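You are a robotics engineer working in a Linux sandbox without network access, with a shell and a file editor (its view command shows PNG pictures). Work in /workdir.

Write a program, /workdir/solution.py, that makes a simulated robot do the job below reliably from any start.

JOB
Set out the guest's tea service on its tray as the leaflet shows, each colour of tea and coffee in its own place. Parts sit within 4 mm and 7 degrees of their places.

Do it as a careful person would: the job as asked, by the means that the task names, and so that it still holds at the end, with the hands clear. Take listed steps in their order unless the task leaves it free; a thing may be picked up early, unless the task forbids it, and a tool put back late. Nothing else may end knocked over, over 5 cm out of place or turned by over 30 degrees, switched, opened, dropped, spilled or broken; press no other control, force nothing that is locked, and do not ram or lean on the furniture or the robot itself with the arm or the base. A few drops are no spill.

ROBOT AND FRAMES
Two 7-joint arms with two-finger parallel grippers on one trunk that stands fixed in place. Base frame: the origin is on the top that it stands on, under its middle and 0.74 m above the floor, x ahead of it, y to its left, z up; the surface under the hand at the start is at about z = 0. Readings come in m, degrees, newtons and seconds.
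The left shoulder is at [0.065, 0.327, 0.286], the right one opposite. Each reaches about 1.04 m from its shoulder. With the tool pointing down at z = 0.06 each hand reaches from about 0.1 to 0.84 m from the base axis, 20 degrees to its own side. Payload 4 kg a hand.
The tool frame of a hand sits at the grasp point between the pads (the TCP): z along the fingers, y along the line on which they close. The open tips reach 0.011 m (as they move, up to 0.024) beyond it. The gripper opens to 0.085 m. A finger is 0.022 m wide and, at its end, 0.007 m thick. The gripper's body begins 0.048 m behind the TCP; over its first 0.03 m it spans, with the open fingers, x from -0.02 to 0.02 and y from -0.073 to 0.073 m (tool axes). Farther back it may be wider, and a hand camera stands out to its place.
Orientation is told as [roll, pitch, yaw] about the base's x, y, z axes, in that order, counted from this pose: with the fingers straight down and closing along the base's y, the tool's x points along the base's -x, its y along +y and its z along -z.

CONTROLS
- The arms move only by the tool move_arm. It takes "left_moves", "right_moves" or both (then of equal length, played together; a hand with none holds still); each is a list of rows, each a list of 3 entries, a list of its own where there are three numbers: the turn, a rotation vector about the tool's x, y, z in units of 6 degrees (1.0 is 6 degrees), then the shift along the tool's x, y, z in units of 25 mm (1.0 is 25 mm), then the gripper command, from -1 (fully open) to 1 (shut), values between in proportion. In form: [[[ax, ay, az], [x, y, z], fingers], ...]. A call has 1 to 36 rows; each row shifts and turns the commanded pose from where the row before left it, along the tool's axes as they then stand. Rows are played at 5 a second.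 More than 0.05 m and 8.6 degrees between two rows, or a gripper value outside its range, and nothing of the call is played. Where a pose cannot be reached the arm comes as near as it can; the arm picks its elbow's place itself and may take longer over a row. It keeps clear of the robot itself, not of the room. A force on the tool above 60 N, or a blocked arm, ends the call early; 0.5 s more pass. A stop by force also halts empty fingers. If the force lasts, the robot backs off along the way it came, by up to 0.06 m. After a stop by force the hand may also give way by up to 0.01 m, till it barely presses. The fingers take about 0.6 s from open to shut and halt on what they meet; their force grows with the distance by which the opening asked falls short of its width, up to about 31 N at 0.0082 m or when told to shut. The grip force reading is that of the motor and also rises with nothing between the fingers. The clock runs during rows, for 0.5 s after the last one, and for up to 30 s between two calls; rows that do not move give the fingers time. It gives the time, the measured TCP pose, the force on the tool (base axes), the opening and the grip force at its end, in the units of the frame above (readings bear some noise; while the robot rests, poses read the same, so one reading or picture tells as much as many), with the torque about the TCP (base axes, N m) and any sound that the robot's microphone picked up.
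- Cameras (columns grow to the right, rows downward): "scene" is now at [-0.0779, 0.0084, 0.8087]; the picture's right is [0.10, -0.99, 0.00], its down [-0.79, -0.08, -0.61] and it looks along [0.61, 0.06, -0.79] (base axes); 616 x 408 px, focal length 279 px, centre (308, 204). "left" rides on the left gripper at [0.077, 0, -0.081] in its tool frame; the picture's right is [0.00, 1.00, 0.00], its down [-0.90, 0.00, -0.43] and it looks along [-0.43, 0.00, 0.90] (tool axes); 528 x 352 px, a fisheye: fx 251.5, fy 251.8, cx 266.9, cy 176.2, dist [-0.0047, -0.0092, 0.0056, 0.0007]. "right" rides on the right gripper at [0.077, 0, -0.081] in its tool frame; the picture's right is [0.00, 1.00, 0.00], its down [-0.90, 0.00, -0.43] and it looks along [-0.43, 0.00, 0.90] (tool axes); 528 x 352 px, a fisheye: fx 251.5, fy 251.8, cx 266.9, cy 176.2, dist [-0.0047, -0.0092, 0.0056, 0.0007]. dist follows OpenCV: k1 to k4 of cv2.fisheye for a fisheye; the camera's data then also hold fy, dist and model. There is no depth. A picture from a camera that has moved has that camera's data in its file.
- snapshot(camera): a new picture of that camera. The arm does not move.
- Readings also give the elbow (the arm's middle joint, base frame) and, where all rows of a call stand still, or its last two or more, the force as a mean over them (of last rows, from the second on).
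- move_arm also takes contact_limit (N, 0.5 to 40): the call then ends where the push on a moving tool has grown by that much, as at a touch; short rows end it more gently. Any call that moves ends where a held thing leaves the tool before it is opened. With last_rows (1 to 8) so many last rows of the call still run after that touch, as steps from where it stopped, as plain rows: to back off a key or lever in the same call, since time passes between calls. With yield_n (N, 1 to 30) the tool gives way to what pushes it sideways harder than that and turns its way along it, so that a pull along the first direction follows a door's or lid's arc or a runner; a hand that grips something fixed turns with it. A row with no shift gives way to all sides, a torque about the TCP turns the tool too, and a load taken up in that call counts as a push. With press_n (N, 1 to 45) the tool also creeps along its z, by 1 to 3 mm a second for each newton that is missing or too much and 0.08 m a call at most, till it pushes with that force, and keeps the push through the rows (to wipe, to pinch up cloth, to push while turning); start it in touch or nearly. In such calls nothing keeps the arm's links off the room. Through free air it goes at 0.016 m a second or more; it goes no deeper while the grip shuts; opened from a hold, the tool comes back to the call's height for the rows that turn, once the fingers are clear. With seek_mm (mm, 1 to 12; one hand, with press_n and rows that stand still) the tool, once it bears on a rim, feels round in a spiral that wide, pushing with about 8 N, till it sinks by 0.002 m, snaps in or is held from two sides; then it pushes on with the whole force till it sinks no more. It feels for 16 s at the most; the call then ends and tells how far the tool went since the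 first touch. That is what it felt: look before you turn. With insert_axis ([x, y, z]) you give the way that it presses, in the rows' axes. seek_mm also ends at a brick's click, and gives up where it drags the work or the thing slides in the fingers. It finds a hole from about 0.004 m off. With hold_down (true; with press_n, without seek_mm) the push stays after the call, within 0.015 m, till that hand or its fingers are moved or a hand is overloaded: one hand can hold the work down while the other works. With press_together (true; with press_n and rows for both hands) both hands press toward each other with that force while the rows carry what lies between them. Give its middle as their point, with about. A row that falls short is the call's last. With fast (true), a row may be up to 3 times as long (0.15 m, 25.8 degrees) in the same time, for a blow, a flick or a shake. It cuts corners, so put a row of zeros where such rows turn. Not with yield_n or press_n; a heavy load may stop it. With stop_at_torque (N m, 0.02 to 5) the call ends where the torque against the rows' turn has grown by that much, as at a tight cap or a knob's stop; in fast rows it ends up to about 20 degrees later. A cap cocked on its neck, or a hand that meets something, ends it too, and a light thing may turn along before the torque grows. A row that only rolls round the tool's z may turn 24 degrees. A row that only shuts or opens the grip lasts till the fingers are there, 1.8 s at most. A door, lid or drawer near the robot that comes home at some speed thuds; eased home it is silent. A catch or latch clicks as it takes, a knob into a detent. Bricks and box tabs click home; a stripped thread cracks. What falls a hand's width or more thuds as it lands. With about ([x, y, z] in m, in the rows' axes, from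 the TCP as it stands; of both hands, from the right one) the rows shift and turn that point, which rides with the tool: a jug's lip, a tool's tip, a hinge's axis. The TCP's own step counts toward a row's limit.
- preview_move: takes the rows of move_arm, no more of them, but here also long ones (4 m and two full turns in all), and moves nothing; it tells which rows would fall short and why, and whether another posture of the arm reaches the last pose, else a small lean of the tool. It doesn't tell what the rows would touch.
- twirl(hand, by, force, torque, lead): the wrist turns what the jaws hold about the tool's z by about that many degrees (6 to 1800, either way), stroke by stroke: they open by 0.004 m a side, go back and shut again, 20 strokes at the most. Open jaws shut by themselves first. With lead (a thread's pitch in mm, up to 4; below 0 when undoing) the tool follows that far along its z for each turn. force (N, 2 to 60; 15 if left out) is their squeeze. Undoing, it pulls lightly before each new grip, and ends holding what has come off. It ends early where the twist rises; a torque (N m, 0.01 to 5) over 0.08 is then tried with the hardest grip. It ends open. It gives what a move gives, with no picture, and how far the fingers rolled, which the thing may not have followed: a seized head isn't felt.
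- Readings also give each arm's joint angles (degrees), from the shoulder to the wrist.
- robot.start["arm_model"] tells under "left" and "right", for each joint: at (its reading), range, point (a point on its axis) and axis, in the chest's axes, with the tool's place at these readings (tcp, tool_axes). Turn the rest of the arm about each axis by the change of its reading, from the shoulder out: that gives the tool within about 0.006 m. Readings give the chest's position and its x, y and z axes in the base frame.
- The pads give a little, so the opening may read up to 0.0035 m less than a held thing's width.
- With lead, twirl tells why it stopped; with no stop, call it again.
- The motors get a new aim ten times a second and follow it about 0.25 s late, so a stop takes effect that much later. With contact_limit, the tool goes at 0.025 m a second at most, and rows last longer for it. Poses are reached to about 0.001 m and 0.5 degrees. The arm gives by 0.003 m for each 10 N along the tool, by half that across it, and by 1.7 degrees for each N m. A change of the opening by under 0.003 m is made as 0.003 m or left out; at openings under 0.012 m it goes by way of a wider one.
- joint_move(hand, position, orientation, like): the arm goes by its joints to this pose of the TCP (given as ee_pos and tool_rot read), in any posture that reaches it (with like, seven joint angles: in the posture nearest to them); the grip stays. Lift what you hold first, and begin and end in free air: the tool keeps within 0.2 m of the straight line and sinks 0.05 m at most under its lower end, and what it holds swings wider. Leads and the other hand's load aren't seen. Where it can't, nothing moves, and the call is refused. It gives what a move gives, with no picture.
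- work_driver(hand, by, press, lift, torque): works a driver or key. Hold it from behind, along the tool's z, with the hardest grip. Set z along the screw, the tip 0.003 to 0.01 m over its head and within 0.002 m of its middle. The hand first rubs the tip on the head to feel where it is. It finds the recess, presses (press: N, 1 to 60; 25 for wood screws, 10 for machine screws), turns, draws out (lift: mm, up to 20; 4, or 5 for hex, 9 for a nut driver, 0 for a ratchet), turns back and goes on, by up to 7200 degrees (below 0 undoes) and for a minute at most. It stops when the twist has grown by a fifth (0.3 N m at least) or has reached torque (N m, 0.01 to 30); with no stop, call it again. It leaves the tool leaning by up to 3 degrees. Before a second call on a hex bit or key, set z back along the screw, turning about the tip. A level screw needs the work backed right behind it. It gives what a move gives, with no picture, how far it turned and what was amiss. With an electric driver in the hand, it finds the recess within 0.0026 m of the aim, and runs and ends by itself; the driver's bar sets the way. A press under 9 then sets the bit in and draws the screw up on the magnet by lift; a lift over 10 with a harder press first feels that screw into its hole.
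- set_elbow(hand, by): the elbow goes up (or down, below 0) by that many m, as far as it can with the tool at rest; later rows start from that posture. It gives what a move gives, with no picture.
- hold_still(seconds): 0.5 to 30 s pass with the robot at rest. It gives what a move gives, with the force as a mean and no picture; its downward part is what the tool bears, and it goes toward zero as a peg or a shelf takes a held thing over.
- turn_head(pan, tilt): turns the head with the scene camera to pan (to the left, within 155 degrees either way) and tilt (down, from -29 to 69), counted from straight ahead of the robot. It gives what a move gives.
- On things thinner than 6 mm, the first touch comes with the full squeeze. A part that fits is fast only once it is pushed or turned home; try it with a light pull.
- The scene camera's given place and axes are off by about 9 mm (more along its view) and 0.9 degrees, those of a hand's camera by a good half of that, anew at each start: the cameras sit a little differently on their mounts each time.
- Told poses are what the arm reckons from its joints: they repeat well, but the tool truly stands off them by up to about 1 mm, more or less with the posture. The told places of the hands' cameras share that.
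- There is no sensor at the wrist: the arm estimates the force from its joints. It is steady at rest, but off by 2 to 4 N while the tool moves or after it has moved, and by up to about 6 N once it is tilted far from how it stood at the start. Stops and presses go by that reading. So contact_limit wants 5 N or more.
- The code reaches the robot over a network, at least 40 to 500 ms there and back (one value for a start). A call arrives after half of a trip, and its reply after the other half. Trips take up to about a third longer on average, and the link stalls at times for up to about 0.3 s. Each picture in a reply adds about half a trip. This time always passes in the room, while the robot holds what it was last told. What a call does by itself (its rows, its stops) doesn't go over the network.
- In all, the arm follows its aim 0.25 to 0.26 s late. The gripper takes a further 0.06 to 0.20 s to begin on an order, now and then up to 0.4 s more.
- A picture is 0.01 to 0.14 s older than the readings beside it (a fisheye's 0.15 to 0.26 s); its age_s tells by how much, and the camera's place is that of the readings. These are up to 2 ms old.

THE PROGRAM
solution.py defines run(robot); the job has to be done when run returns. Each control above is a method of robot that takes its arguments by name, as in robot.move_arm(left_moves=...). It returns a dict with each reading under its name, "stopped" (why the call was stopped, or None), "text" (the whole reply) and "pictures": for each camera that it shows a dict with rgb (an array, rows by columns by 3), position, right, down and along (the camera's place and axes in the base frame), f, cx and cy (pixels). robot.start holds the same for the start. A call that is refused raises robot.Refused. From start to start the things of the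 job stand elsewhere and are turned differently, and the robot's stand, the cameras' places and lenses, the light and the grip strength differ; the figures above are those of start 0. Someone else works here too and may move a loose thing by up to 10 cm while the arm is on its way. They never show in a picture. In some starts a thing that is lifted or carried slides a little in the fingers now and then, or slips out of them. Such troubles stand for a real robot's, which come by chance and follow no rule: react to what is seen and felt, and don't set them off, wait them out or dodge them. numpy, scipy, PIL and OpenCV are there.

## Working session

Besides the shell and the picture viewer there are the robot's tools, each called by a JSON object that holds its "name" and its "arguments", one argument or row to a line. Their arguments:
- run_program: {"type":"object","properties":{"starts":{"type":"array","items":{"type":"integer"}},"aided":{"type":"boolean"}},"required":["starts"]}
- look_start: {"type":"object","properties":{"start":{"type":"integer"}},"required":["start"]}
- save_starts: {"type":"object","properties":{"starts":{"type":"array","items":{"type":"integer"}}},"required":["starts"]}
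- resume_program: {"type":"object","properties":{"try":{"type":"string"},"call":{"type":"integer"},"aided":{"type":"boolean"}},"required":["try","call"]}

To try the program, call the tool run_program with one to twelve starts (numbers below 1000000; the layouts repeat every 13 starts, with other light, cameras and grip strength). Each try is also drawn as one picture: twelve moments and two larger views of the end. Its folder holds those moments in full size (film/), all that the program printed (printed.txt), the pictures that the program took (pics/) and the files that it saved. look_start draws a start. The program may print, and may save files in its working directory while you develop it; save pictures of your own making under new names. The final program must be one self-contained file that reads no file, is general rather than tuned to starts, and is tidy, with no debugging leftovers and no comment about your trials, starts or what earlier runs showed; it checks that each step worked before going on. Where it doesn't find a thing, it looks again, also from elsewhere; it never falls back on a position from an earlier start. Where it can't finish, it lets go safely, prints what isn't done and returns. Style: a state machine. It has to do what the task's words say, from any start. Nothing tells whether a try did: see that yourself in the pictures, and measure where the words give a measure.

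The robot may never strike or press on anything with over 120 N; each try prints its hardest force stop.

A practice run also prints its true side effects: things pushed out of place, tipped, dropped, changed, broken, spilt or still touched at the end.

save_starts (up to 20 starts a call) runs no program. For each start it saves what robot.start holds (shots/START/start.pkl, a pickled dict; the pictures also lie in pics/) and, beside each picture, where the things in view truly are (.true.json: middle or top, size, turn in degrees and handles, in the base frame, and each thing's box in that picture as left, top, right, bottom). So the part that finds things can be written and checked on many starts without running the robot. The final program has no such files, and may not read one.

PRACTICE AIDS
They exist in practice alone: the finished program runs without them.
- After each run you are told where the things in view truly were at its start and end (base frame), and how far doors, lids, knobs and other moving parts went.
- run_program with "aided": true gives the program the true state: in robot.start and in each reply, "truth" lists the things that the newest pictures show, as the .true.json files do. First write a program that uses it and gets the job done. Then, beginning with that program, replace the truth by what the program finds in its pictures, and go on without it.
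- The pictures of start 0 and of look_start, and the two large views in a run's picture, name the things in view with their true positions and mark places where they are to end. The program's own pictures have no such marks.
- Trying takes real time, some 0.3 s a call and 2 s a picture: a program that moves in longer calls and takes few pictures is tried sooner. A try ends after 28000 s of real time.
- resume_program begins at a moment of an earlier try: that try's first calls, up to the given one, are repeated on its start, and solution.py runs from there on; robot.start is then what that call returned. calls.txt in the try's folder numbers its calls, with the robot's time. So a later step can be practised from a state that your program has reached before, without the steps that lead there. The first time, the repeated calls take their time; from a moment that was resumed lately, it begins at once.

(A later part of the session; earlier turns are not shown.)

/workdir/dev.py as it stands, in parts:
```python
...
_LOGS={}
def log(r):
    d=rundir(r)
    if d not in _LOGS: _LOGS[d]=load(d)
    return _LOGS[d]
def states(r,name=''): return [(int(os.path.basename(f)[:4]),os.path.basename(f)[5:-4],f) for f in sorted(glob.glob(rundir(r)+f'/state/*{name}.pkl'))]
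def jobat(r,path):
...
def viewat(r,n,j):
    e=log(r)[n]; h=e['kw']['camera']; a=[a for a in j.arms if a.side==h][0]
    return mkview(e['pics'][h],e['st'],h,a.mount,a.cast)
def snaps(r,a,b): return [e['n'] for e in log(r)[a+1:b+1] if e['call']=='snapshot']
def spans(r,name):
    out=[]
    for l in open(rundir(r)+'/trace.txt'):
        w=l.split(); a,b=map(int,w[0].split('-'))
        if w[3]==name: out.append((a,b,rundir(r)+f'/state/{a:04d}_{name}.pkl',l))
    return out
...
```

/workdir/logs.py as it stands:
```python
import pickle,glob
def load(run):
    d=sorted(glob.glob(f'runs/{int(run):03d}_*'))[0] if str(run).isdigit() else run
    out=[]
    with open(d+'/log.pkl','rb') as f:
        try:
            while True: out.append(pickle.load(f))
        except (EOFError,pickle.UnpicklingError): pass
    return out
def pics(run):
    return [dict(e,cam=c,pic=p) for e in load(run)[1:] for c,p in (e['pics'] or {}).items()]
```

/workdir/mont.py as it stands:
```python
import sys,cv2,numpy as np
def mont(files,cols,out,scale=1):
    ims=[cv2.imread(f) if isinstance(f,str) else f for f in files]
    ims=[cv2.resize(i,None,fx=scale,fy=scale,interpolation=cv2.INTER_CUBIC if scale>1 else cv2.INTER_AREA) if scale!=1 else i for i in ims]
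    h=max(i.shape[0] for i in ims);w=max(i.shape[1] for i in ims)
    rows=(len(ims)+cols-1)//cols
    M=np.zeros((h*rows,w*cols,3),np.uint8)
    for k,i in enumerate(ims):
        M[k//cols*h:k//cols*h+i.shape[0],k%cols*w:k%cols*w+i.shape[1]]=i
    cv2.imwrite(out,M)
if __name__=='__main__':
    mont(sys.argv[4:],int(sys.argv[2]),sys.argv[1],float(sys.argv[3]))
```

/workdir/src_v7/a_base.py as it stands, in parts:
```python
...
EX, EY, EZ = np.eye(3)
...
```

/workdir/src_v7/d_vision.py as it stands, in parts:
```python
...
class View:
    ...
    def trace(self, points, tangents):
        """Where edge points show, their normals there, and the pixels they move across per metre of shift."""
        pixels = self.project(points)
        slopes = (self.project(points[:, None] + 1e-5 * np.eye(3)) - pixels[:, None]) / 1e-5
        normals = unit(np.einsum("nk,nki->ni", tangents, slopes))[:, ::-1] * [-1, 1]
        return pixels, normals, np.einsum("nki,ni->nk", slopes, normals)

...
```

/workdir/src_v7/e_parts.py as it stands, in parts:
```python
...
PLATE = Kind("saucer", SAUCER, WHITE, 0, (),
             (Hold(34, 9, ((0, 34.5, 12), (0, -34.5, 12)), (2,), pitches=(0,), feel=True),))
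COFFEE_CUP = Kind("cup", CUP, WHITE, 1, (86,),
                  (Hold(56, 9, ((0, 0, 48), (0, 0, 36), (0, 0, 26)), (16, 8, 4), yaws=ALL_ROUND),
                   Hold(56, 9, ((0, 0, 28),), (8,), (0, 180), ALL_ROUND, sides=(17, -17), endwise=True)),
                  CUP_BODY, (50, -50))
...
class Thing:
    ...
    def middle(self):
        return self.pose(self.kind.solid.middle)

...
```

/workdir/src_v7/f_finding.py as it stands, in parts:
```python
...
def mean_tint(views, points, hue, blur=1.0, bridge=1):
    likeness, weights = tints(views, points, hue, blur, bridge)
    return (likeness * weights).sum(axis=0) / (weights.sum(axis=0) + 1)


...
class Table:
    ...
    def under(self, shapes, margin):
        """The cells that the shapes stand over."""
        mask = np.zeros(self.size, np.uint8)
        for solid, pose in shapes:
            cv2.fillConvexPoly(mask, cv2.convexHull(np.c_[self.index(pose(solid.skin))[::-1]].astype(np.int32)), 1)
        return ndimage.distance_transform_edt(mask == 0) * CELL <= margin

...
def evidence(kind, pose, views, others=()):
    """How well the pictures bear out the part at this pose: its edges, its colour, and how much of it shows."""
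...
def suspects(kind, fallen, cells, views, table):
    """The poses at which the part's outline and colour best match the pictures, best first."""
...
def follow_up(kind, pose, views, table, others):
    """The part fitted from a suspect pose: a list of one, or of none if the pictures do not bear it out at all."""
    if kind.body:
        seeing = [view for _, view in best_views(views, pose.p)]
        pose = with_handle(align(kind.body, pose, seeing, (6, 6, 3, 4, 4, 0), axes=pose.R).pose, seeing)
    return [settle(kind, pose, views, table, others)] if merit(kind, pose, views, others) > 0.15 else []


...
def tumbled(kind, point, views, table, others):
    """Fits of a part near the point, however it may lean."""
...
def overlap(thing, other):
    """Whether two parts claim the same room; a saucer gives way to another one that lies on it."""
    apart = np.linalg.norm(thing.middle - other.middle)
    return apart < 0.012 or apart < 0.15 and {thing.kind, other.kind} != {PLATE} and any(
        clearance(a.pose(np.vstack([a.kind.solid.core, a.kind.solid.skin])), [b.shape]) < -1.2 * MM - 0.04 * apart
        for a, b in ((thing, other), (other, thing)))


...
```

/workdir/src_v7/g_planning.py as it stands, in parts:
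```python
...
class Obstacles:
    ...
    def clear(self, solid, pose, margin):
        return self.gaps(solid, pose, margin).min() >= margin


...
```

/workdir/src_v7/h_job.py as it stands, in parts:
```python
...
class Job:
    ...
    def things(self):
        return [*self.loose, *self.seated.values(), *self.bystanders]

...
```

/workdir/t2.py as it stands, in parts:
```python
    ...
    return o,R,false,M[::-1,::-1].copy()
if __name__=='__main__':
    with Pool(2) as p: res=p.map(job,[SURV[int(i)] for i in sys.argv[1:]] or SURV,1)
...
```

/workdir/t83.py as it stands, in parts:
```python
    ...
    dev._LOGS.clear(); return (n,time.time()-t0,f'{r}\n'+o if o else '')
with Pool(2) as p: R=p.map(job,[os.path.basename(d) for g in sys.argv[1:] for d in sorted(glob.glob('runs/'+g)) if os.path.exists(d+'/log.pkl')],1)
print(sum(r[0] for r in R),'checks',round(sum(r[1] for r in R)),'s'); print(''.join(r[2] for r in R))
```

View /workdir/v/a.png

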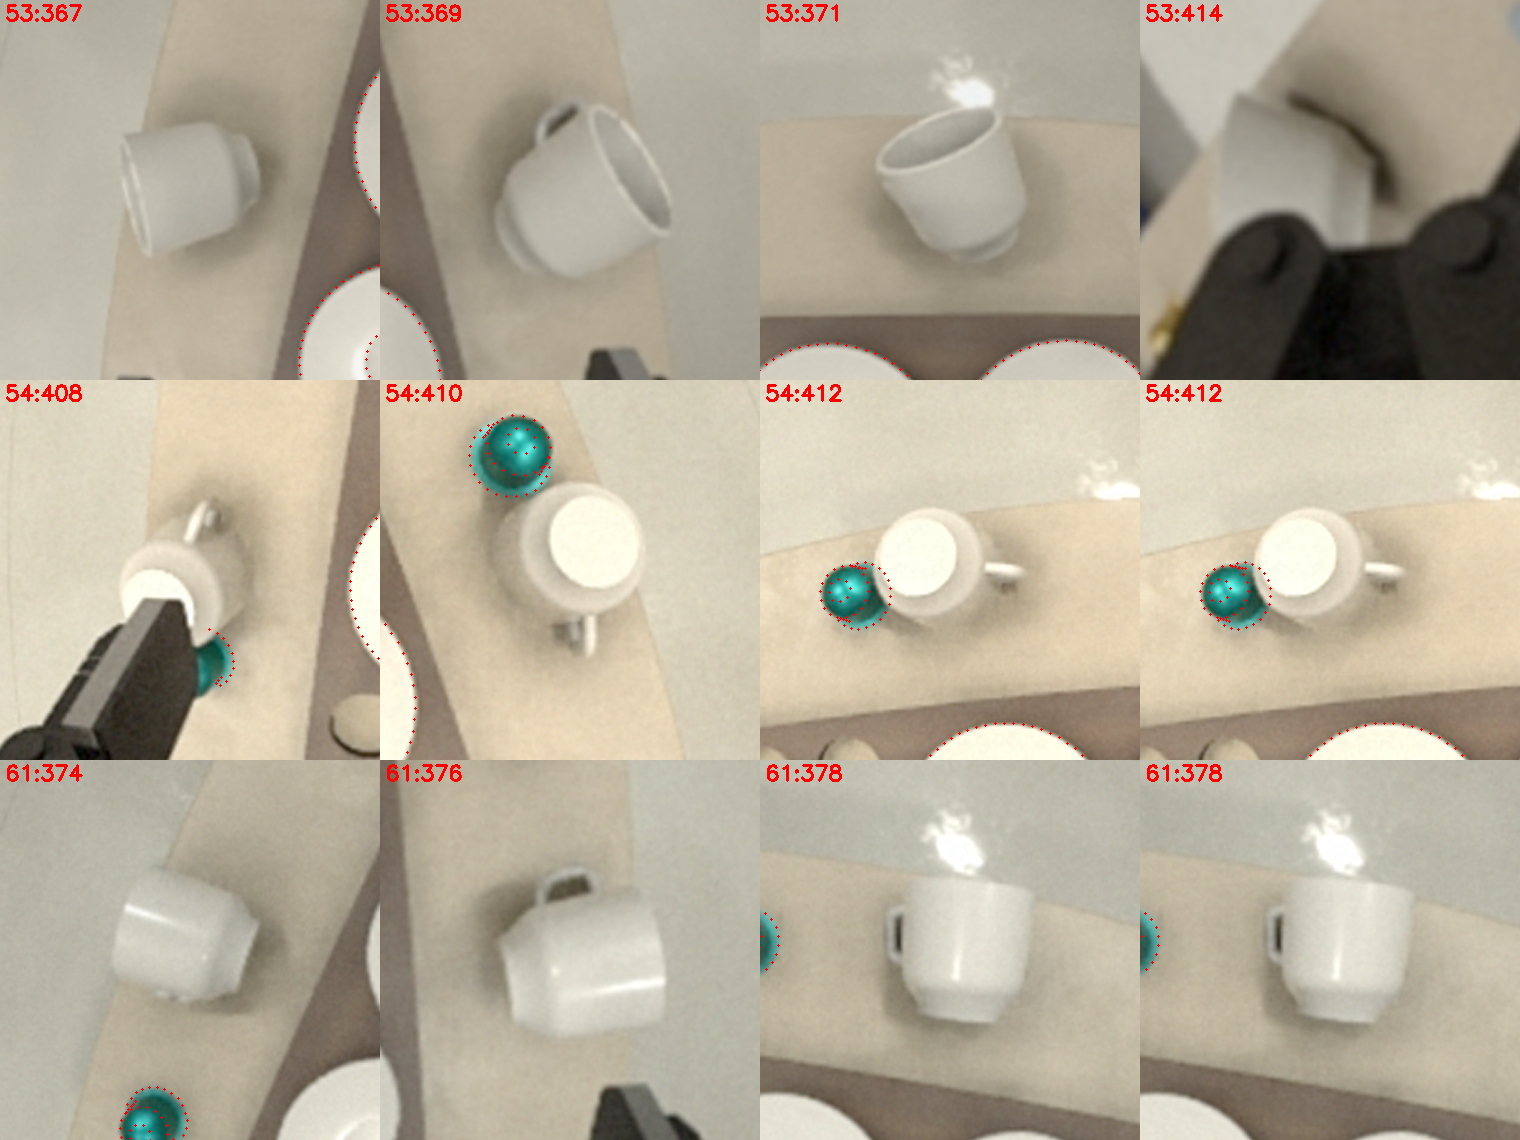

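```bash
cd /workdir && cat t62.py; python3 t62.py 032_start53 355 506 cup; cat src/d_vision.py
```

```text
# t62.py RUN a b word : belief vs truth of the handled part at each state
from dev import *
r,a,b,word=sys.argv[1],int(sys.argv[2]),int(sys.argv[3]),sys.argv[4]
L=log(r); last=None
def tr(n,mid):
    for m in range(n,max(n-14,0),-1):
        c=[t for t in L[m]['st'].get('truth') or [] if word in t['name']]
        c=[t for t in c if np.linalg.norm(np.array(t['centre'])-mid)<.12]
        if c:
            t=min(c,key=lambda t:np.linalg.norm(np.array(t['centre'])-mid)); return f"T {t['centre']} yaw {t.get('yaw')} tilt {t.get('tilt')}"
    return ''
for n,name,f in states(r):
    if not a<=n<=b or name not in('approach','choose','grasp','aim','detour','release'): continue
    j=jobat(r,f)
    th=[t for t in j.loose if word in t.kind.name]
    if not th: continue
    t=j.plan.thing if j.plan and j.plan.thing in th else th[0]
    s=f"{t.middle.round(3)} z{t.pose.R[:,2].round(2)} yaw{t.pose.yaw:.0f}"
    if name=='approach': p=j.plan; s+=f" | {p.arm.side} c{p.cost:.1f} tool z{(t.pose@p.grip).R[:,2].round(2)} goal {p.goal(t.kind.solid.middle).round(3)} z{p.goal.R[:,2].round(2)} {'PLACE' if p.place else ''}"
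    elif name in('aim','release'): s=f"held {(j.arm.pose@j.held)(t.kind.solid.middle).round(3)} z{(j.arm.pose@j.held).R[:,2].round(2)} "+tr(n,j.arm.pose.p)
    else: s+=' '+tr(n,t.middle)
    if s!=last: print(n,name,s)
    last=s
355 grasp [0.723 0.209 0.028] z[0. 0. 1.] yaw78 T [0.723, 0.21, 0.028] yaw 77.0 tilt 0
363 choose [ 0.679 -0.078  0.026] z[-0.5  -0.86  0.07] yaw-30 T [0.679, -0.079, 0.026] yaw -30.0 tilt 86
409 choose [ 0.669 -0.072  0.034] z[-0.51 -0.85  0.07] yaw143 T [0.679, -0.079, 0.026] yaw -30.0 tilt 86
420 choose [ 0.679 -0.078  0.026] z[-0.5  -0.86  0.07] yaw-30 T [0.679, -0.079, 0.026] yaw -30.0 tilt 86
481 choose [ 0.668 -0.072  0.034] z[-0.51 -0.86  0.07] yaw144 T [0.679, -0.079, 0.026] yaw -30.0 tilt 86

# --------------------------------------------------------------------------- pictures

TONES = np.array([[1 / 3, 1.4, -0.6], [1 / 3, -1.4, -0.6], [1 / 3, 0.0, 1.2]], np.float32)
POCKET_HUE = np.array([0.065, -0.115])


@dataclass(frozen=True)
class Hue:
    """A colour: its palest and deepest tint as (log r/g, log b/g), and the spread about them.

    light: the brightness, as a share of a picture's usual one, that rules the colour out, and that fully suits it."""

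    pale: tuple
    deep: tuple
    spread: float
    light: tuple = (-1.0, 0.0)


WHITE = Hue((0.0, 0.02), (0.0, -0.02), 0.028, light=(0.3, 0.55))


def doubled(normals):
    """Directions with their angles doubled, so that opposite ones agree."""
    return np.c_[normals[:, 0] ** 2 - normals[:, 1] ** 2, 2 * normals[:, 0] * normals[:, 1]]


def told_camera(picture):
    """A camera's pose as its picture tells it: x to the right, y down, z along the view."""
    axes = np.array([picture[name] for name in ("right", "down", "along")], float)
    return Pose(picture["position"], Rotation.from_matrix(axes.T).as_matrix())


class View:
    """A picture of a hand camera. That rides on the arm's tool, so its pose is taken from there."""

    def __init__(self, picture, arm):
        rgb = np.asarray(picture["rgb"], np.float32)
        self.focal = np.array([picture["f"], picture.get("fy", picture["f"])])
        self.centre = np.array([picture["cx"], picture["cy"]])
        self.dist = picture["dist"] if picture.get("model") == "fisheye" else None
        self.tool, self.opening, self.cast = arm.pose, arm.opening, arm.cast
        self.tones = cv2.GaussianBlur(rgb, (0, 0), 0.7) @ TONES
        self.place(self.tool @ arm.mount, rough=not arm.calibrated)
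        dx, dy = (cv2.Sobel(self.tones, cv2.CV_32F, *order) / 8 for order in ((1, 0), (0, 1)))
        energy = (dx * dx + dy * dy).sum(axis=2)
        grain = float(np.sqrt(np.median(energy[60:260, 120:400])))
        floor = (1.5 * grain + 0.015 * self.tones[..., 0]) ** 2
        flow = np.dstack([(dx * dx - dy * dy).sum(axis=2), 2 * (dx * dy).sum(axis=2)])
        self.flow = cv2.GaussianBlur(flow / (energy + floor)[..., None], (0, 0), 0.8)
        soft = cv2.GaussianBlur(rgb, (0, 0), 1.2)
        logs = np.log(soft + 6)
        self.chroma, self.glare = logs[..., ::2] - logs[..., 1:2], soft.min(axis=2) > 225

    def likeness(self, hue, cells=...):
        """How like the hue the pixels are, from 0 to 1."""
        pale, deep, cast, (poor, good) = np.float32([hue.pale, hue.deep, self.cast, hue.light])
        apart = (self.chroma[cells] - cast) * ~self.glare[cells][..., None] - pale
        apart -= np.clip(apart @ (deep - pale) / np.sum((deep - pale) ** 2), 0, 1)[..., None] * (deep - pale)
        light = self.tones[..., 0][cells] / self.usual_light
        return (np.exp(-0.5 * (apart[..., 0] ** 2 + apart[..., 1] ** 2) / hue.spread ** 2)
                * np.clip((light - poor) / (good - poor), 0, 1))

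    def place(self, camera, rough=False):
        """Sets the camera's pose, and with it the pixels that the fingers and the picture's border block."""
        self.eye, self.axes = camera.p, camera.R.T
        height, width = self.tones.shape[:2]
        blocked = np.ones((height, width), np.uint8)
        blocked[4:-4, 4:-4] = 0
        if self.dist is not None:
            rows, columns = np.ogrid[:height, :width]
            blocked[np.hypot(columns - self.centre[0], rows - self.centre[1]) > self.focal[0]] = 1
        fingers, size = np.zeros_like(blocked), 37 if rough else 9
        for slabs in hand(round(self.opening / MM)).pieces[:4]:
            for corners in self.project(self.tool(slabs.corners)):
                cv2.fillConvexPoly(fingers, cv2.convexHull(corners.round().astype(np.int32)), 1)
        self.blocked = (blocked | cv2.dilate(fingers, np.ones((size, size), np.uint8))).astype(bool)
        self.usual_light = np.median(self.tones[..., 0][~self.blocked])

    def softened(self):
        """The view with wider edges, which a rough guess of an outline still meets."""
        view = copy.copy(self)
        view.flow = cv2.GaussianBlur(self.flow, (0, 0), 1.8)
        return view

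    def project(self, points):
        local = (np.asarray(points) - self.eye) @ self.axes.T
        if self.dist is None:
            return self.centre + self.focal * local[..., :2] / np.maximum(local[..., 2:], 1e-3)
        side = np.maximum(np.hypot(local[..., 0], local[..., 1]), 1e-12)
        angle = np.arctan2(side, local[..., 2]).clip(max=1.4)
        bent = angle * np.polyval([*self.dist[::-1], 1.0], angle * angle)
        return self.centre + self.focal * local[..., :2] * (bent / side)[..., None]

    def cells(self, pixels):
        """Row and column of each pixel, kept inside the picture."""
        height, width = self.blocked.shape
        return ((pixels[..., 1] + 0.5).astype(int).clip(0, height - 1),
                (pixels[..., 0] + 0.5).astype(int).clip(0, width - 1))

    def sees(self, points):
        return ~self.blocked[self.cells(self.project(points))]

    def trace(self, points, tangents):
        """Where edge points show, their normals there, and the pixels they move across per metre of shift."""
        pixels = self.project(points)
        slopes = (self.project(points[:, None] + 1e-5 * np.eye(3)) - pixels[:, None]) / 1e-5
        normals = unit(np.einsum("nk,nki->ni", tangents, slopes))[:, ::-1] * [-1, 1]
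        return pixels, normals, np.einsum("nki,ni->nk", slopes, normals)

    def nearest_edges(self, pixels, normals, span, two_toned=False, masked=True):
        """The offset along each normal to the best edge within span pixels, and whether there is one.

        With two_toned, only edges count that get darker along the normal; with masked, none on the fingers."""
        steps = np.arange(-span - 1.5, span + 1.6, 0.5)
        grid = (pixels[:, None] + normals[:, None] * steps[:, None]).astype(np.float32)
        tones = cv2.remap(self.tones, grid[..., 0], grid[..., 1], cv2.INTER_CUBIC)
        change = tones[:, :-2] - tones[:, 2:]
        strength = change[..., 0] if two_toned else np.linalg.norm(change, axis=2)
        before, here, after = strength[:, :-2], strength[:, 1:-1], strength[:, 2:]
        steps, grid = steps[2:-2], grid[:, 2:-2]
        cells = self.cells(grid)
        aligned = (self.flow[cells] * doubled(normals)[:, None]).sum(axis=2)
        merit = (np.sqrt(here.clip(0)) * (here >= before) * (here > after) * (aligned > 0.25)
                 * ~(self.blocked[cells] & masked) * np.exp(-0.8 * (steps / span) ** 2))
        best, rows = merit.argmax(axis=1), np.arange(len(pixels))
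        a, b, c = before[rows, best], here[rows, best], after[rows, best]
        return steps[best] + 0.25 * (a - c) / np.minimum(a - 2 * b + c, -1e-9), merit[rows, best] > 0


def unhidden(points, view, others):
    """Which of the points neither the fingers nor the others (pairs of solid and pose) hide."""
    seen = view.sees(points)
    for other, place in others:
        inverse = place.inverse
        seen[seen] = ~other.hides(inverse(points[seen]), inverse(view.eye), slack=-1 * MM)
    return seen


def visible_outline(solid, pose, view, others=()):
    """Points and tangents of the solid's edges that show in the view."""
    points, tangents = solid.outline(pose.inverse(view.eye))
    points, tangents = pose(points), tangents @ pose.R.T
    seen = unhidden(points, view, others)
    return points[seen], tangents[seen]


def agreement(solid, pose, view, shifts, most=70):
    """For each shift of the pose: the summed agreement of outline and picture, and how much of the outline shows."""
    points, tangents = solid.outline(pose.inverse(view.eye))
    pick = np.linspace(0, len(points) - 1, min(most, len(points))).astype(int)
    points, tangents = pose(points[pick]), tangents[pick] @ pose.R.T
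    _, normals, _ = view.trace(points, tangents)
    results = []
    for first in range(0, len(shifts), 500):
        cells = view.cells(view.project(points + shifts[first:first + 500, None]))
        seen = ~view.blocked[cells]
        fits = (view.flow[cells] * doubled(normals)).sum(axis=2)
        results.append([(fits * seen).mean(axis=1), seen.mean(axis=1)])
    return np.hstack(results)


def grid(half_x, half_y, step, heights=(0.0,)):
    xs, ys = (np.arange(-int(half / step), int(half / step) + 1) * step for half in (half_x, half_y))
    return np.array(list(itertools.product(xs, ys, heights)))


def robust_solve(J, offsets, scale, stiffness, drift, weights=1.0):
    """The step that best explains the offsets (pixels), held back toward where the unknowns began."""
    step = np.zeros(J.shape[1])
    for _ in range(5):
        w = weights / (1 + ((offsets - J @ step) / scale) ** 2)
        step = np.linalg.solve((J.T * w) @ J + np.diag(stiffness), (J.T * w) @ offsets - stiffness * drift)
    return step


@dataclass
class Fit:
    pose: Pose
    support: float
    count: int


def align(solid, pose, views, slack, spans=(4, 2.5, 1.5, 1.5), others=(), axes=np.eye(3), pivot=None, focus=None):
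    """Moves the solid until its outline lies on the pictures' edges.

    slack tells how freely it may shift along (mm) and turn about (degrees) the given axes, through pivot.
    With focus, edges near that point count most."""
    slack = np.maximum(np.r_[np.array(slack[:3]) * MM, np.radians(slack[3:])], 1e-7)
    pivot = pose(solid.middle) if pivot is None else pivot
    drift, support, count = np.zeros(6), 0.0, 0
    for span in spans:
        rows, offsets, weights, count = [], [], [], 0
        for view in views:
            points, tangents = visible_outline(solid, pose, view, others)
            if len(points) < 5:
                continue
            pixels, normals, slopes = view.trace(points, tangents)
            offset, found = view.nearest_edges(pixels, normals, span, solid.two_toned)
            rows.append(np.c_[slopes @ axes, np.cross(points - pivot, slopes) @ axes][found])
            offsets.append(offset[found])
            distance = np.linalg.norm(points[found] - focus, axis=1) if focus is not None else 0 * offset[found]
            weights.append(1 / (1 + (distance / 0.07) ** 2))
            count += len(points)
        if not rows or sum(map(len, rows)) < 8:
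            return Fit(pose, 0.0, count)
        J, offsets = np.vstack(rows), np.concatenate(offsets)
        step = robust_solve(J, offsets, max(0.5, span / 3), 1 / slack ** 2, drift, np.concatenate(weights))
        support = float((np.abs(offsets - J @ step) < 1.0).sum() / count)
        pose = pose.turned(axes @ step[3:], pivot).shifted(axes @ step[:3])
        pivot, drift = pivot + axes @ step[:3], drift + step
    return Fit(pose, support, count)


def seek_tray(views, near, reach, spread):
    """The level pose, within reach (m, x and y) and spread (degrees) of near, at which the tray shows best."""
    distance = min(np.linalg.norm(view.eye - near.p) for view in views)
    shifts, guesses = grid(*reach, 0.003 + 0.004 * distance), []
    for yaw in range(-spread, spread + 1, 2 if distance < 0.6 else 4):
        pose = level(*near.p, near.yaw + yaw)
        scores = np.mean([agreement(TRAY, pose, view, shifts, 150)[0] for view in views], axis=0)
        guesses.append((scores.max(), pose.shifted(shifts[scores.argmax()])))
    return max(guesses, key=lambda pair: pair[0])


def calibrate(views, mount, tray, known):
    """Refines a hand camera's pose in the tool's frame from pictures of the tray and the open pads.

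    The tray's pose is refined with it, unless that is known."""
    drift = np.zeros(9)
    stiffness = 1 / np.r_[[8 * MM] * 3, [0.015] * 3, [0.05 * MM if known else 1.0] * 3] ** 2
    for span, on_pads in ((12, 0), (12, 0), (9, 0), (7, 0), (5, 0), (3, 0), (3, 6), (3, 4), (2, 2.5), (1.5, 2), (1.5, 1.5)):
        rows, offsets, count = [], [], 0
        for view in views:
            outlines = [(*visible_outline(TRAY, tray, view), span, True),
                        (view.tool(PAD_EDGES[0]), PAD_EDGES[1] @ view.tool.R.T, on_pads, False)]
            for points, tangents, reach, of_tray in outlines:
                if len(points) < 5 or not reach:
                    continue
                pixels, normals, slopes = view.trace(points, tangents)
                offset, found = view.nearest_edges(pixels, normals, reach, True, masked=of_tray)
                moved = np.c_[slopes[:, :2], np.cross(points - tray.p, slopes)[:, 2]] * of_tray
                rows.append(np.c_[-slopes @ view.axes.T, -np.cross(points - view.eye, slopes) @ view.axes.T, moved][found])
                offsets.append(offset[found])
                count += len(points)
        if count < 100:
            return mount, Fit(tray, 0.0, count)
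        J, offsets = np.vstack(rows), np.concatenate(offsets)
        step = robust_solve(J, offsets, max(0.5, span / 4, on_pads / 3), stiffness, drift)
        mount, drift = mount @ Pose(step[:3], turn(step[3:6])), drift + step
        tray = tray.turned(step[8] * EZ, tray.p).shifted([*step[6:8], 0])
        for view in views:
            view.place(view.tool @ mount)
    return mount, Fit(tray, float((np.abs(offsets - J @ step) < 1.0).sum() / count), count)


def colour_cast(views, tray):
    """A camera's colour cast, from the pale floors of the tray's pockets."""
    centres = SAUCER_POCKETS + [(row, column) for row in CAPSULE_ROWS.values() for column in CAPSULE_COLUMNS]
    points = tray(np.vstack([circle(6, FLOOR, MM, centre)[0] for centre in centres]))
    samples = [view.chroma[view.cells(view.project(points[view.sees(points)]))] for view in views]
    return np.median(np.vstack(samples), axis=0) - POCKET_HUE
```

```bash
cd /workdir && cat > t85.py <<'E'
# t85.py RUN:state:n:x,y KIND : why a part is (not) detected
from dev import *
kind=eval(os.environ.get('KIND','COFFEE_CUP'))
for arg in sys.argv[1:]:
    r,name,n,p=arg.split(':'); a,b,f,l=[s for s in spans(r,name) if s[0]==int(n)][0]; p=np.r_[[float(x) for x in p.split(',')],0][:3]
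    j=jobat(r,f); V=[viewat(r,n,j) for n in snaps(r,a,b)]; table=j.table
    known=[t for t in j.things() if np.linalg.norm((t.middle-p)[:2])>.02]
    print('==',arg,[(t['centre'],t.get('yaw'),t.get('tilt')) for m in snaps(r,a,b)[:3] for t in log(r)[m]['st'].get('truth') or [] if np.linalg.norm((t['centre']-p)[:2])<.03][:1])
    free = ndimage.binary_dilation(table.top, iterations=2) & ~table.behind_leaflet
    cells = table.cells[(free & ~table.under([t.shape for t in known], 0)).ravel()]
    near=j.last_seen[-1] if name=='search' else p
    if name!='survey': cells = cells[np.linalg.norm((cells - near)[:, :2], axis=1) < 0.16]
    print('near',near,'dist',np.linalg.norm((near-p)[:2]).round(3),'top to',cells[:,0].max().round(3),'tint',mean_tint(V,(p*[1,1,0]+EZ*.025)[None],kind.hue,2.).round(2))
    for fallen in(False,True):
        S=suspects(kind,fallen,cells,V,table)
        for i,pose in enumerate(S):
            d=np.linalg.norm((pose(kind.solid.middle)-p)[:2])
            if i>=7 and d>.03: continue
            others=[t.shape for t in known if np.linalg.norm(t.pose.p-pose.p)<.15]
            print(' ',fallen,i,pose(kind.solid.middle).round(3),pose.R[:,2].round(2),'*'*int(d<.03),end=' ')
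            for g in follow_up(kind,pose,V,table,others): print('->',g.middle.round(3),g.pose.R[:,2].round(2),round(g.pose.yaw),'m',round(g.merit,2),np.round(evidence(kind,g.pose,V,others),2),[o.kind.name for o in known if overlap(g,o)],end='')
            print()
    others=[t.shape for t in known if np.linalg.norm(t.pose.p-p)<.15]
    for g in tumbled(kind,p*[1,1,0]+EZ*.025,V,table,others): print('  tumbled',g.middle.round(3),g.pose.R[:,2].round(2),round(g.pose.yaw),'m',round(g.merit,2),np.round(evidence(kind,g.pose,V,others),2))
E
python3 t85.py 032_start61:search:370:0.722,0.411 032_start53:search:363:0.718,0.311 032_start54:search:404:0.725,0.331 032_start53:study:409:0.718,0.311
```

```text
== 032_start61:search:370:0.722,0.411 [([0.722, 0.411, 0.022], 92.0, 86)]
near [0.6303 0.4288 0.0436] dist 0.093 top to 0.764 tint [0.97]
  False 0 [0.73  0.407 0.028] [0. 0. 1.] * -> [0.729 0.405 0.028] [-0.  0.  1.] -3 m 0.2 [0.19 0.94 2.72] []
  False 1 [0.727 0.398 0.028] [0. 0. 1.] * 
  False 2 [0.706 0.407 0.028] [0. 0. 1.] * 
  False 3 [0.772 0.461 0.028] [0. 0. 1.]  
  False 4 [0.772 0.353 0.028] [0. 0. 1.]  
  False 5 [0.772 0.509 0.028] [0. 0. 1.]  
  False 6 [0.772 0.347 0.028] [0. 0. 1.]  
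  False 8 [0.706 0.398 0.028] [0. 0. 1.] * 
  True 0 [0.721 0.412 0.027] [0.99 0.13 0.07] * -> [0.723 0.412 0.022] [0.99 0.1  0.07] 92 m 0.39 [0.38 0.93 2.78] []
  True 1 [0.722 0.412 0.027] [1.   0.   0.07] * -> [0.723 0.411 0.022] [0.99 0.09 0.07] 92 m 0.4 [0.39 0.93 2.78] []
  True 2 [0.722 0.412 0.027] [ 1.   -0.05  0.07] * -> [0.723 0.411 0.022] [0.99 0.09 0.07] 92 m 0.4 [0.39 0.93 2.78] []
  True 3 [0.722 0.406 0.027] [1.   0.   0.07] * -> [0.723 0.409 0.02 ] [0.99 0.1  0.07] 89 m 0.39 [0.38 0.96 2.78] []
  True 4 [0.722 0.406 0.027] [ 1.   -0.05  0.07] * -> [0.723 0.409 0.02 ] [0.99 0.09 0.07] 88 m 0.39 [0.38 0.96 2.78] []
  True 5 [0.724 0.406 0.027] [0.99 0.13 0.07] * -> [0.723 0.409 0.02 ] [0.99 0.1  0.07] 89 m 0.39 [0.38 0.96 2.78] []
  True 6 [0.632 0.406 0.035] [1.   0.   0.07]  -> [0.63  0.39  0.037] [1.   0.02 0.07] -84 m 0.3 [0.29 0.66 2.69] []
  True 25 [0.745 0.413 0.027] [-0.44  0.89  0.07] * 
  True 27 [0.745 0.418 0.027] [-0.56  0.82  0.07] * 
  tumbled [0.723 0.411 0.022] [0.99 0.09 0.07] 92 m 0.39 [0.38 0.93 2.78]
  tumbled [0.723 0.411 0.022] [0.99 0.09 0.07] 92 m 0.39 [0.38 0.93 2.78]
  tumbled [0.723 0.412 0.022] [0.99 0.09 0.07] 92 m 0.39 [0.38 0.93 2.78]
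== 032_start53:search:363:0.718,0.311 [([0.718, 0.311, 0.023], 88.0, 61)]
near [0.6276 0.3262 0.0518] dist 0.092 top to 0.766 tint [0.95]
  False 0 [0.726 0.31  0.028] [0. 0. 1.] * -> [0.727 0.306 0.028] [ 0. -0.  1.] -29 m 0.24 [0.22 0.95 2.75] []
  False 1 [0.714 0.298 0.028] [0. 0. 1.] * -> [0.715 0.299 0.028] [ 0. -0.  1.] -15 m 0.19 [0.18 0.93 2.78] []
  False 2 [0.705 0.307 0.028] [0. 0. 1.] * -> [0.707 0.314 0.028] [-0.  0.  1.] 52 m 0.23 [0.21 0.81 2.79] []
  False 3 [0.765 0.322 0.028] [0. 0. 1.]  
  False 4 [0.705 0.298 0.028] [0. 0. 1.] * 
  False 5 [0.771 0.265 0.028] [0. 0. 1.]  
  False 6 [0.771 0.352 0.028] [0. 0. 1.]  
  True 0 [0.718 0.315 0.027] [0.92 0.39 0.07] * -> [0.72  0.312 0.021] [0.94 0.34 0.07] 105 m 0.32 [0.31 0.92 2.77] []
  True 1 [0.719 0.315 0.027] [0.96 0.27 0.07] * -> [0.723 0.302 0.022] [0.94 0.34 0.07] -66 m 0.35 [0.35 0.95 2.77] []
  True 2 [0.717 0.314 0.027] [0.85 0.51 0.07] * -> [0.723 0.303 0.022] [0.88 0.46 0.07] -58 m 0.34 [0.33 0.96 2.77] []
  True 3 [0.691 0.291 0.027] [-1.    0.02  0.07]  -> [0.69  0.29  0.022] [-1.   -0.01  0.07] -93 m 0.29 [0.28 0.3  2.84] []
  True 4 [0.721 0.304 0.027] [ 0.65 -0.76  0.07] * -> [0.721 0.305 0.025] [ 0.73 -0.68  0.07] 46 m 0.17 [0.17 0.92 2.74] []
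  True 5 [0.631 0.309 0.035] [1.   0.   0.07]  -> [0.63  0.29  0.037] [1.   0.   0.07] -85 m 0.44 [0.43 0.7  2.75] []
  True 6 [0.721 0.304 0.027] [ 0.75 -0.66  0.07] * -> [0.721 0.305 0.025] [ 0.76 -0.65  0.07] 49 m 0.16 [0.15 0.92 2.75] []
  True 8 [0.705 0.305 0.027] [0.85 0.51 0.07] * -> [0.711 0.296 0.022] [0.88 0.47 0.07] -58 m 0.26 [0.26 0.9  2.79] []
  tumbled [0.718 0.312 0.024] [0.8  0.39 0.45] 88 m 0.44 [0.51 0.92 2.77]
  tumbled [0.718 0.312 0.024] [0.8  0.39 0.45] 87 m 0.44 [0.52 0.92 2.77]
  tumbled [0.722 0.302 0.022] [0.9  0.43 0.07] -61 m 0.33 [0.32 0.95 2.77]
== 032_start54:search:404:0.725,0.331 [([0.725, 0.331, 0.028], -102.0, 180)]
near [0.6242 0.279  0.0519] dist 0.113 top to 0.764 tint [0.61]
  False 0 [0.727 0.335 0.028] [0. 0. 1.] * -> [0.724 0.34  0.025] [-0.1   0.14  0.98] 74 m 0.19 [0.22 0.71 2.54] []
  False 1 [0.73  0.353 0.028] [0. 0. 1.] * 
  False 2 [0.772 0.299 0.028] [0. 0. 1.]  
  False 3 [0.772 0.302 0.028] [0. 0. 1.]  
  False 4 [0.772 0.242 0.028] [0. 0. 1.]  
  False 5 [0.769 0.2   0.028] [0. 0. 1.]  
  False 6 [0.766 0.365 0.028] [0. 0. 1.]  
  True 0 [0.725 0.352 0.027] [-0.91  0.42  0.07] * -> [0.732 0.365 0.024] [-0.9   0.42  0.07] 67 m 0.17 [0.17 0.41 1.75] ['teal capsule']
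  True 1 [0.72  0.336 0.027] [-0.95  0.29  0.07] * -> [0.725 0.349 0.022] [-0.96  0.26  0.07] 78 m 0.21 [0.2  0.68 2.57] ['teal capsule']
  True 2 [0.717 0.35  0.027] [-0.76  0.64  0.07] * -> [0.727 0.358 0.023] [-0.75  0.66  0.07] 52 m 0.16 [0.16 0.58 2.28] ['teal capsule']
  True 3 [0.721 0.352 0.027] [-0.84  0.54  0.07] * 
  True 4 [0.729 0.331 0.027] [-0.87 -0.49  0.07] * -> [0.723 0.339 0.034] [-0.82 -0.56  0.07] 116 m 0.25 [0.25 0.66 2.56] []
  True 5 [0.724 0.333 0.027] [-0.98  0.16  0.07] * -> [0.725 0.342 0.035] [-0.98  0.18  0.07] 65 m 0.22 [0.22 0.64 2.49] []
  True 6 [0.633 0.283 0.035] [ 1.   -0.05  0.07]  -> [0.631 0.284 0.038] [1.   0.   0.07] 86 m 0.32 [0.31 0.59 2.78] []
  tumbled [0.726 0.331 0.027] [-0.01 -0.   -1.  ] -102 m 0.38 [0.41 0.7  2.6 ]
  tumbled [0.725 0.334 0.028] [-0. -0.  1.] -101 m 0.22 [0.21 0.73 2.62]
  tumbled [0.727 0.331 0.028] [-0.  0. -1.] -99 m 0.38 [0.41 0.72 2.6 ]
== 032_start53:study:409:0.718,0.311 [([0.718, 0.311, 0.023], 88.0, 61)]
near [0.718 0.311 0.   ] dist 0.0 top to 0.766 tint [0.]
```

```bash
cd /workdir && sed -n '/^class Solid/,$p' src/b_shapes.py
```

```text
class Solid:
    """A union of pieces in one frame; its colour is judged at the points of its core."""

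    two_toned = False

    def __init__(self, *pieces, core=None):
        self.pieces = pieces
        self.skin = np.vstack([piece.skin for piece in pieces])
        self.middle = (self.skin.min(axis=0) + self.skin.max(axis=0)) / 2
        self.reach = np.linalg.norm(self.skin - self.middle, axis=1).max()
        spread = self.skin[np.linspace(0, len(self.skin) - 1, 40).astype(int)] - self.middle
        self.core = self.middle + spread * np.resize([0.25, 0.5, 0.75], 40)[:, None] if core is None else core

    def distance(self, points):
        return np.min([piece.distance(points) for piece in self.pieces], axis=0)

    def edges(self, eye):
        return [np.vstack(part) for part in zip(*(piece.edges(eye) for piece in self.pieces))]

    def hides(self, points, eye, slack=0.5 * MM):
        """Which of the points lie behind the solid, seen from eye."""
        ray = unit(eye - points)
        along = ((self.middle - points) * ray).sum(axis=1)
        miss = np.linalg.norm(points + along[:, None] * ray - self.middle, axis=1)
        hidden = np.zeros(len(points), bool)
        live = np.flatnonzero(miss < self.reach)
        depth = np.maximum(along - self.reach, 1.2 * MM)
        for _ in range(14):
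            if not live.size:
                break
            gap = self.distance(points[live] + depth[live, None] * ray[live])
            hidden[live] = gap < -slack
            depth[live] += np.maximum(gap + 1.2 * MM, 0.3 * depth[live].clip(max=8 * MM))
            live = live[(gap >= -slack) & (depth[live] < along[live] + self.reach)]
        return hidden

    def outline(self, eye):
        """Points and tangents of the edges that can be seen from eye."""
        points, tangents = self.edges(eye)
        seen = ~self.hides(points, eye)
        return points[seen], tangents[seen]


# The tray's frame: origin under its middle, x toward the guest (the saucers' side), y toward the tea box's side.
FLOOR, FRONT_DECK, REAR_DECK, BOX_TOP = 9.0, 15.0, 27.0, 34.0
BOX = (-71.0, 108.0)
CARD_SLOT = (-80.0, 10.0)
SAUCER_POCKETS = [(66.0, 2.0), (66.0, -108.0)]
BOTTLE_POCKETS = [(-75.0, -62.0), (-75.0, -128.0)]
CAPSULE_ROWS = {"milk pot": 4.0, "teal capsule": 52.0, "gold capsule": 100.0}
CAPSULE_COLUMNS = (86.0, 139.0)


class Tray(Solid):
    """The tray. Its outline runs so that, seen from above, the darker side of each edge is on the right."""

    two_toned = True

    def __init__(self):
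        x, y = BOX
        walls = [Block((x + a, y + b, 0), (x + c, y + d, BOX_TOP)) for a, b, c, d in
                 [(-52, -52, -45, 52), (45, -52, 52, 52), (-52, -52, 52, -45), (-52, 45, 52, 52)]]
        super().__init__(Block((-130, -170, 0), (130, 170, FLOOR)), Block((-19, -170, 0), (130, 170, FRONT_DECK)),
                         Block((-130, -170, 0), (-19, 51, REAR_DECK)), *walls)
        self.walls = Solid(*walls)
        pockets = [(centre, 29.0, FRONT_DECK) for centre in SAUCER_POCKETS]
        pockets += [(centre, 25.9, REAR_DECK) for centre in BOTTLE_POCKETS]
        pockets += [((row, column), 16.2 if name == "milk pot" else 19.2, FRONT_DECK)
                    for name, row in CAPSULE_ROWS.items() for column in CAPSULE_COLUMNS]
        self.rims = [np.vstack(part) for part in zip(*(circle(r, z, 5 * MM, centre) for centre, r, z in pockets))]
        u, v = CARD_SLOT
        cheeks = [Block((u + a, v - 31, 0), (u + a + 40, v + 31, REAR_DECK)) for a in (-42.6, 2.6)]
        self.cover = Solid(*walls, *cheeks)
        self.slot = strokes([((u + 2.6 * s, v + 28 * s, REAR_DECK), (u + 2.6 * s, v - 28 * s, REAR_DECK)) for s in (-1, 1)]
                            + [((u - s, v + 31 * s, REAR_DECK), (u + s, v + 31 * s, REAR_DECK)) for s in (-1, 1)], 4 * MM)
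        self.borders = strokes([((130, 165, FRONT_DECK), (130, -165, FRONT_DECK)),
                                ((125, -170, FRONT_DECK), (-12, -170, FRONT_DECK)),
                                ((-25, -170, REAR_DECK), (-125, -170, REAR_DECK)),
                                ((-130, -165, REAR_DECK), (-130, 45, REAR_DECK)),
                                ((-12, 170, FRONT_DECK), (125, 170, FRONT_DECK))], 10 * MM)
        corners = [np.array([x + a, y + b, BOX_TOP]) for a, b in ((45, 45), (45, -45), (-45, -45), (-45, 45))]
        self.lips = strokes([(a + (b - a) * s, a + (b - a) * (s + 0.36))
                             for a, b in zip(corners, corners[1:] + corners[:1]) for s in (0.08, 0.56)], 4 * MM)

    def outline(self, eye):
        def facing(edge):
            return (unit(eye - edge[0]) * np.cross(edge[1], EZ)).sum(axis=1)

        floors = (np.c_[self.rims[0][:, :2], np.full(len(self.rims[0]), FLOOR * MM)], self.rims[1])
        chosen = [(self.rims, facing(self.rims) > 0.05), (floors, facing(self.rims) < -0.15),
                  (self.slot, slice(None)), (self.borders, facing(self.borders) > 0.03),
                  (self.lips, facing(self.lips) > 0.12)]
        points, tangents = (np.vstack([edge[k][keep] for edge, keep in chosen]) for k in (0, 1))
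        seen = points[:, 2] > (BOX_TOP - 1) * MM
        seen[~seen] = ~self.walls.hides(points[~seen], eye, slack=0.0)
        return points[seen], tangents[seen]


TRAY = Tray()

LOWER_DIVIDER = Solid(Block((-48.5, -1.5, 0), (48.5, 1.5, 32)))
UPPER_DIVIDER = Solid(Block((-48.5, -1.5, 0), (48.5, 1.5, 40)))
CARD = Solid(Block((-30, -2, 0), (30, 2, 85)))
LABELS = [np.array([(19, -16, z), (19, 16, z)]) @ about(EZ, yaw) for z in (18, 35.7) for yaw in (0, 90, 180, 270)]
CARTON = Solid(Block((-19, -19, 0), (19, 19, 50), LABELS))
CAPSULE_PROFILE = [(0, 0), (18.1, 0), (18.1, 1), (14.9, 1), (13.4, 22.8), (5.8, 28.5), (0, 28.5)]
CAPSULE = Solid(Lathe(CAPSULE_PROFILE, rings=[2, 4, 5], walls=[3, 4]))
CAPSULE_CLOSE_UP = Solid(Lathe(CAPSULE_PROFILE, rings=[2, 3, 4], walls=[3, 4], bend=5))
MILK_POT = Solid(Lathe([(0, 0), (13.6, 0), (16.3, 25), (18.4, 25), (18.4, 26), (0, 26)],
                       rings=[1, 4, (16.3, 26), (13.8, 26)], walls=[1]))
BOTTLE = Solid(Lathe([(0, 0), (25.2, 0), (25.2, 85), (12.1, 113), (12.1, 119), (14.5, 119), (14.5, 132), (0, 132)],
                     rings=[1, 5, 6, (25.2, 32.5), (25.2, 73)], walls=[1, 2, 5]))
SAUCER = Solid(Lathe([(0, 0), (28, 0), (28, 8.3), (52.2, 17), (52.2, 20), (19.9, 12), (19.9, 9), (0, 9)],
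                     rings=[4, 5], walls=[]))
CUP_BODY = Solid(Lathe([(0, 0), (17.6, 0), (26.3, 15), (29.2, 56), (26.1, 56), (23.3, 16), (15, 4), (0, 4)],
                       rings=[1, 3, 4], walls=[1, 2], bend=2))
HANDLE = Solid(Tube([(27, 0, 47), (37, 0, 47), (42, 0, 41), (42, 0, 27), (37, 0, 21), (25, 0, 21)], 3))
CUP = Solid(*CUP_BODY.pieces, *HANDLE.pieces)
CASE = Solid(Block((-120, -85, 0), (120, 85, 60)))
BOOKLET = Solid(Block((-26, -8, 0), (26, 8, 81)), core=strokes([((-22, 0, 81), (22, 0, 81))], 3 * MM)[0])
BEAKER = Solid(Lathe([(0, 0), (26, 0), (25.5, 77), (0, 77)], rings=[1, 2], walls=[1]), core=circle(14, 77, 6 * MM)[0])
HOLDER = Solid(Block((-22, -7, 0), (22, 7, 10)))
LEAFLET = Solid(Block((-297, -216, -1), (0, 216, 0)))
LEAFLET_STAND = Solid(Block((-305, -224, -15), (5, 224, 5)))
MAT = 9 * MM
```

```bash
cd /workdir && cat > t86.py <<'E'
# t86.py : true and false cup guesses: merit, support, colour
from dev import *
from multiprocessing import Pool
import dev
kind=COFFEE_CUP
def work(c):
    cv2.setNumThreads(1)
    r,name,a,b=c; S=states(r); f=[s for s in S if s[0]>=b][0][2]; j=jobat(r,f); table=j.table
    if table is None: return []
    V=[viewat(r,n,j) for n in snaps(r,a,b)]
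    T={}
    for m in snaps(r,a,b):
        for t in log(r)[m]['st'].get('truth') or []:
            if 'cup' in t['name']: T[tuple(t['centre'])]=t
    if not T: T={tuple(t.middle):dict(centre=t.middle,tilt=round(t.pose.tilt)) for t in j.things() if t.kind is kind}
    known=[t for t in j.things() if t.kind is not kind]
    free = ndimage.binary_dilation(table.top, iterations=2) & ~table.behind_leaflet
    cells = table.cells[(free & ~table.under([t.shape for t in known if not(t.kind is PLATE and t in table.filled.values())], 0)).ravel()]
    if name=='search':
        near=jobat(r,[s for s in S if s[0]==a and s[1]=='search'][0][2]).last_seen[-1]; cells = cells[np.linalg.norm((cells - near)[:, :2], axis=1) < 0.16]
    out=[]
    for fallen in(False,True):
        for pose in suspects(kind,fallen,cells,V,table)[:12]:
            others=[t.shape for t in known if np.linalg.norm(t.pose.p-pose.p)<.15]
            for g in follow_up(kind,pose,V,table,others):
                if any(overlap(g,o) for o in known): continue
                t=min(T.values(),key=lambda t:np.linalg.norm(g.middle-t['centre']),default=dict(centre=np.ones(3),tilt=0)); d=np.linalg.norm(g.middle-t['centre'])
                out.append(dict(c=c,fallen=fallen,mid=g.middle,tilt=g.pose.tilt,d=d,tt=t['tilt'],tc=tuple(np.round(t['centre'],3)),merit=g.merit,support=g.rank-g.merit,ev=evidence(kind,g.pose,V,others),p=g.pose.p,R=g.pose.R))
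    dev._LOGS.clear()
    return out
if __name__=='__main__':
    C=[]
    for d in sorted(glob.glob('runs/032_*')+glob.glob('runs/029_*')+glob.glob('runs/024_*')):
        r=d[5:]
        if not os.path.exists(d+'/trace.txt') or not os.path.exists(d+'/log.pkl'): continue
        C+=[(r,'survey',a,b) for a,b,f,l in spans(r,'survey') if b>a+10]
        if r[:3]=='032': C+=[(r,'search',a,b) for a,b,f,l in spans(r,'search') if a>225][-3:]
    print(len(C))
    with Pool(2) as p: R=sum(p.map(work,C,1),[])
    pickle.dump(R,open('cups.pkl','wb'))
E
time timeout 570 python3 t86.py 2>&1 | tail -5
```

```text
63
real	9m30.017s
user	0m0.681s
sys	0m0.069s
```

```bash
cd /workdir && (time python3 t86.py) > t86.out 2>&1; cat t86.out
```

```text
Still running in the background as job /tmp/bash_jobs.1000/c1908f147ea7 (pid 13394).
```

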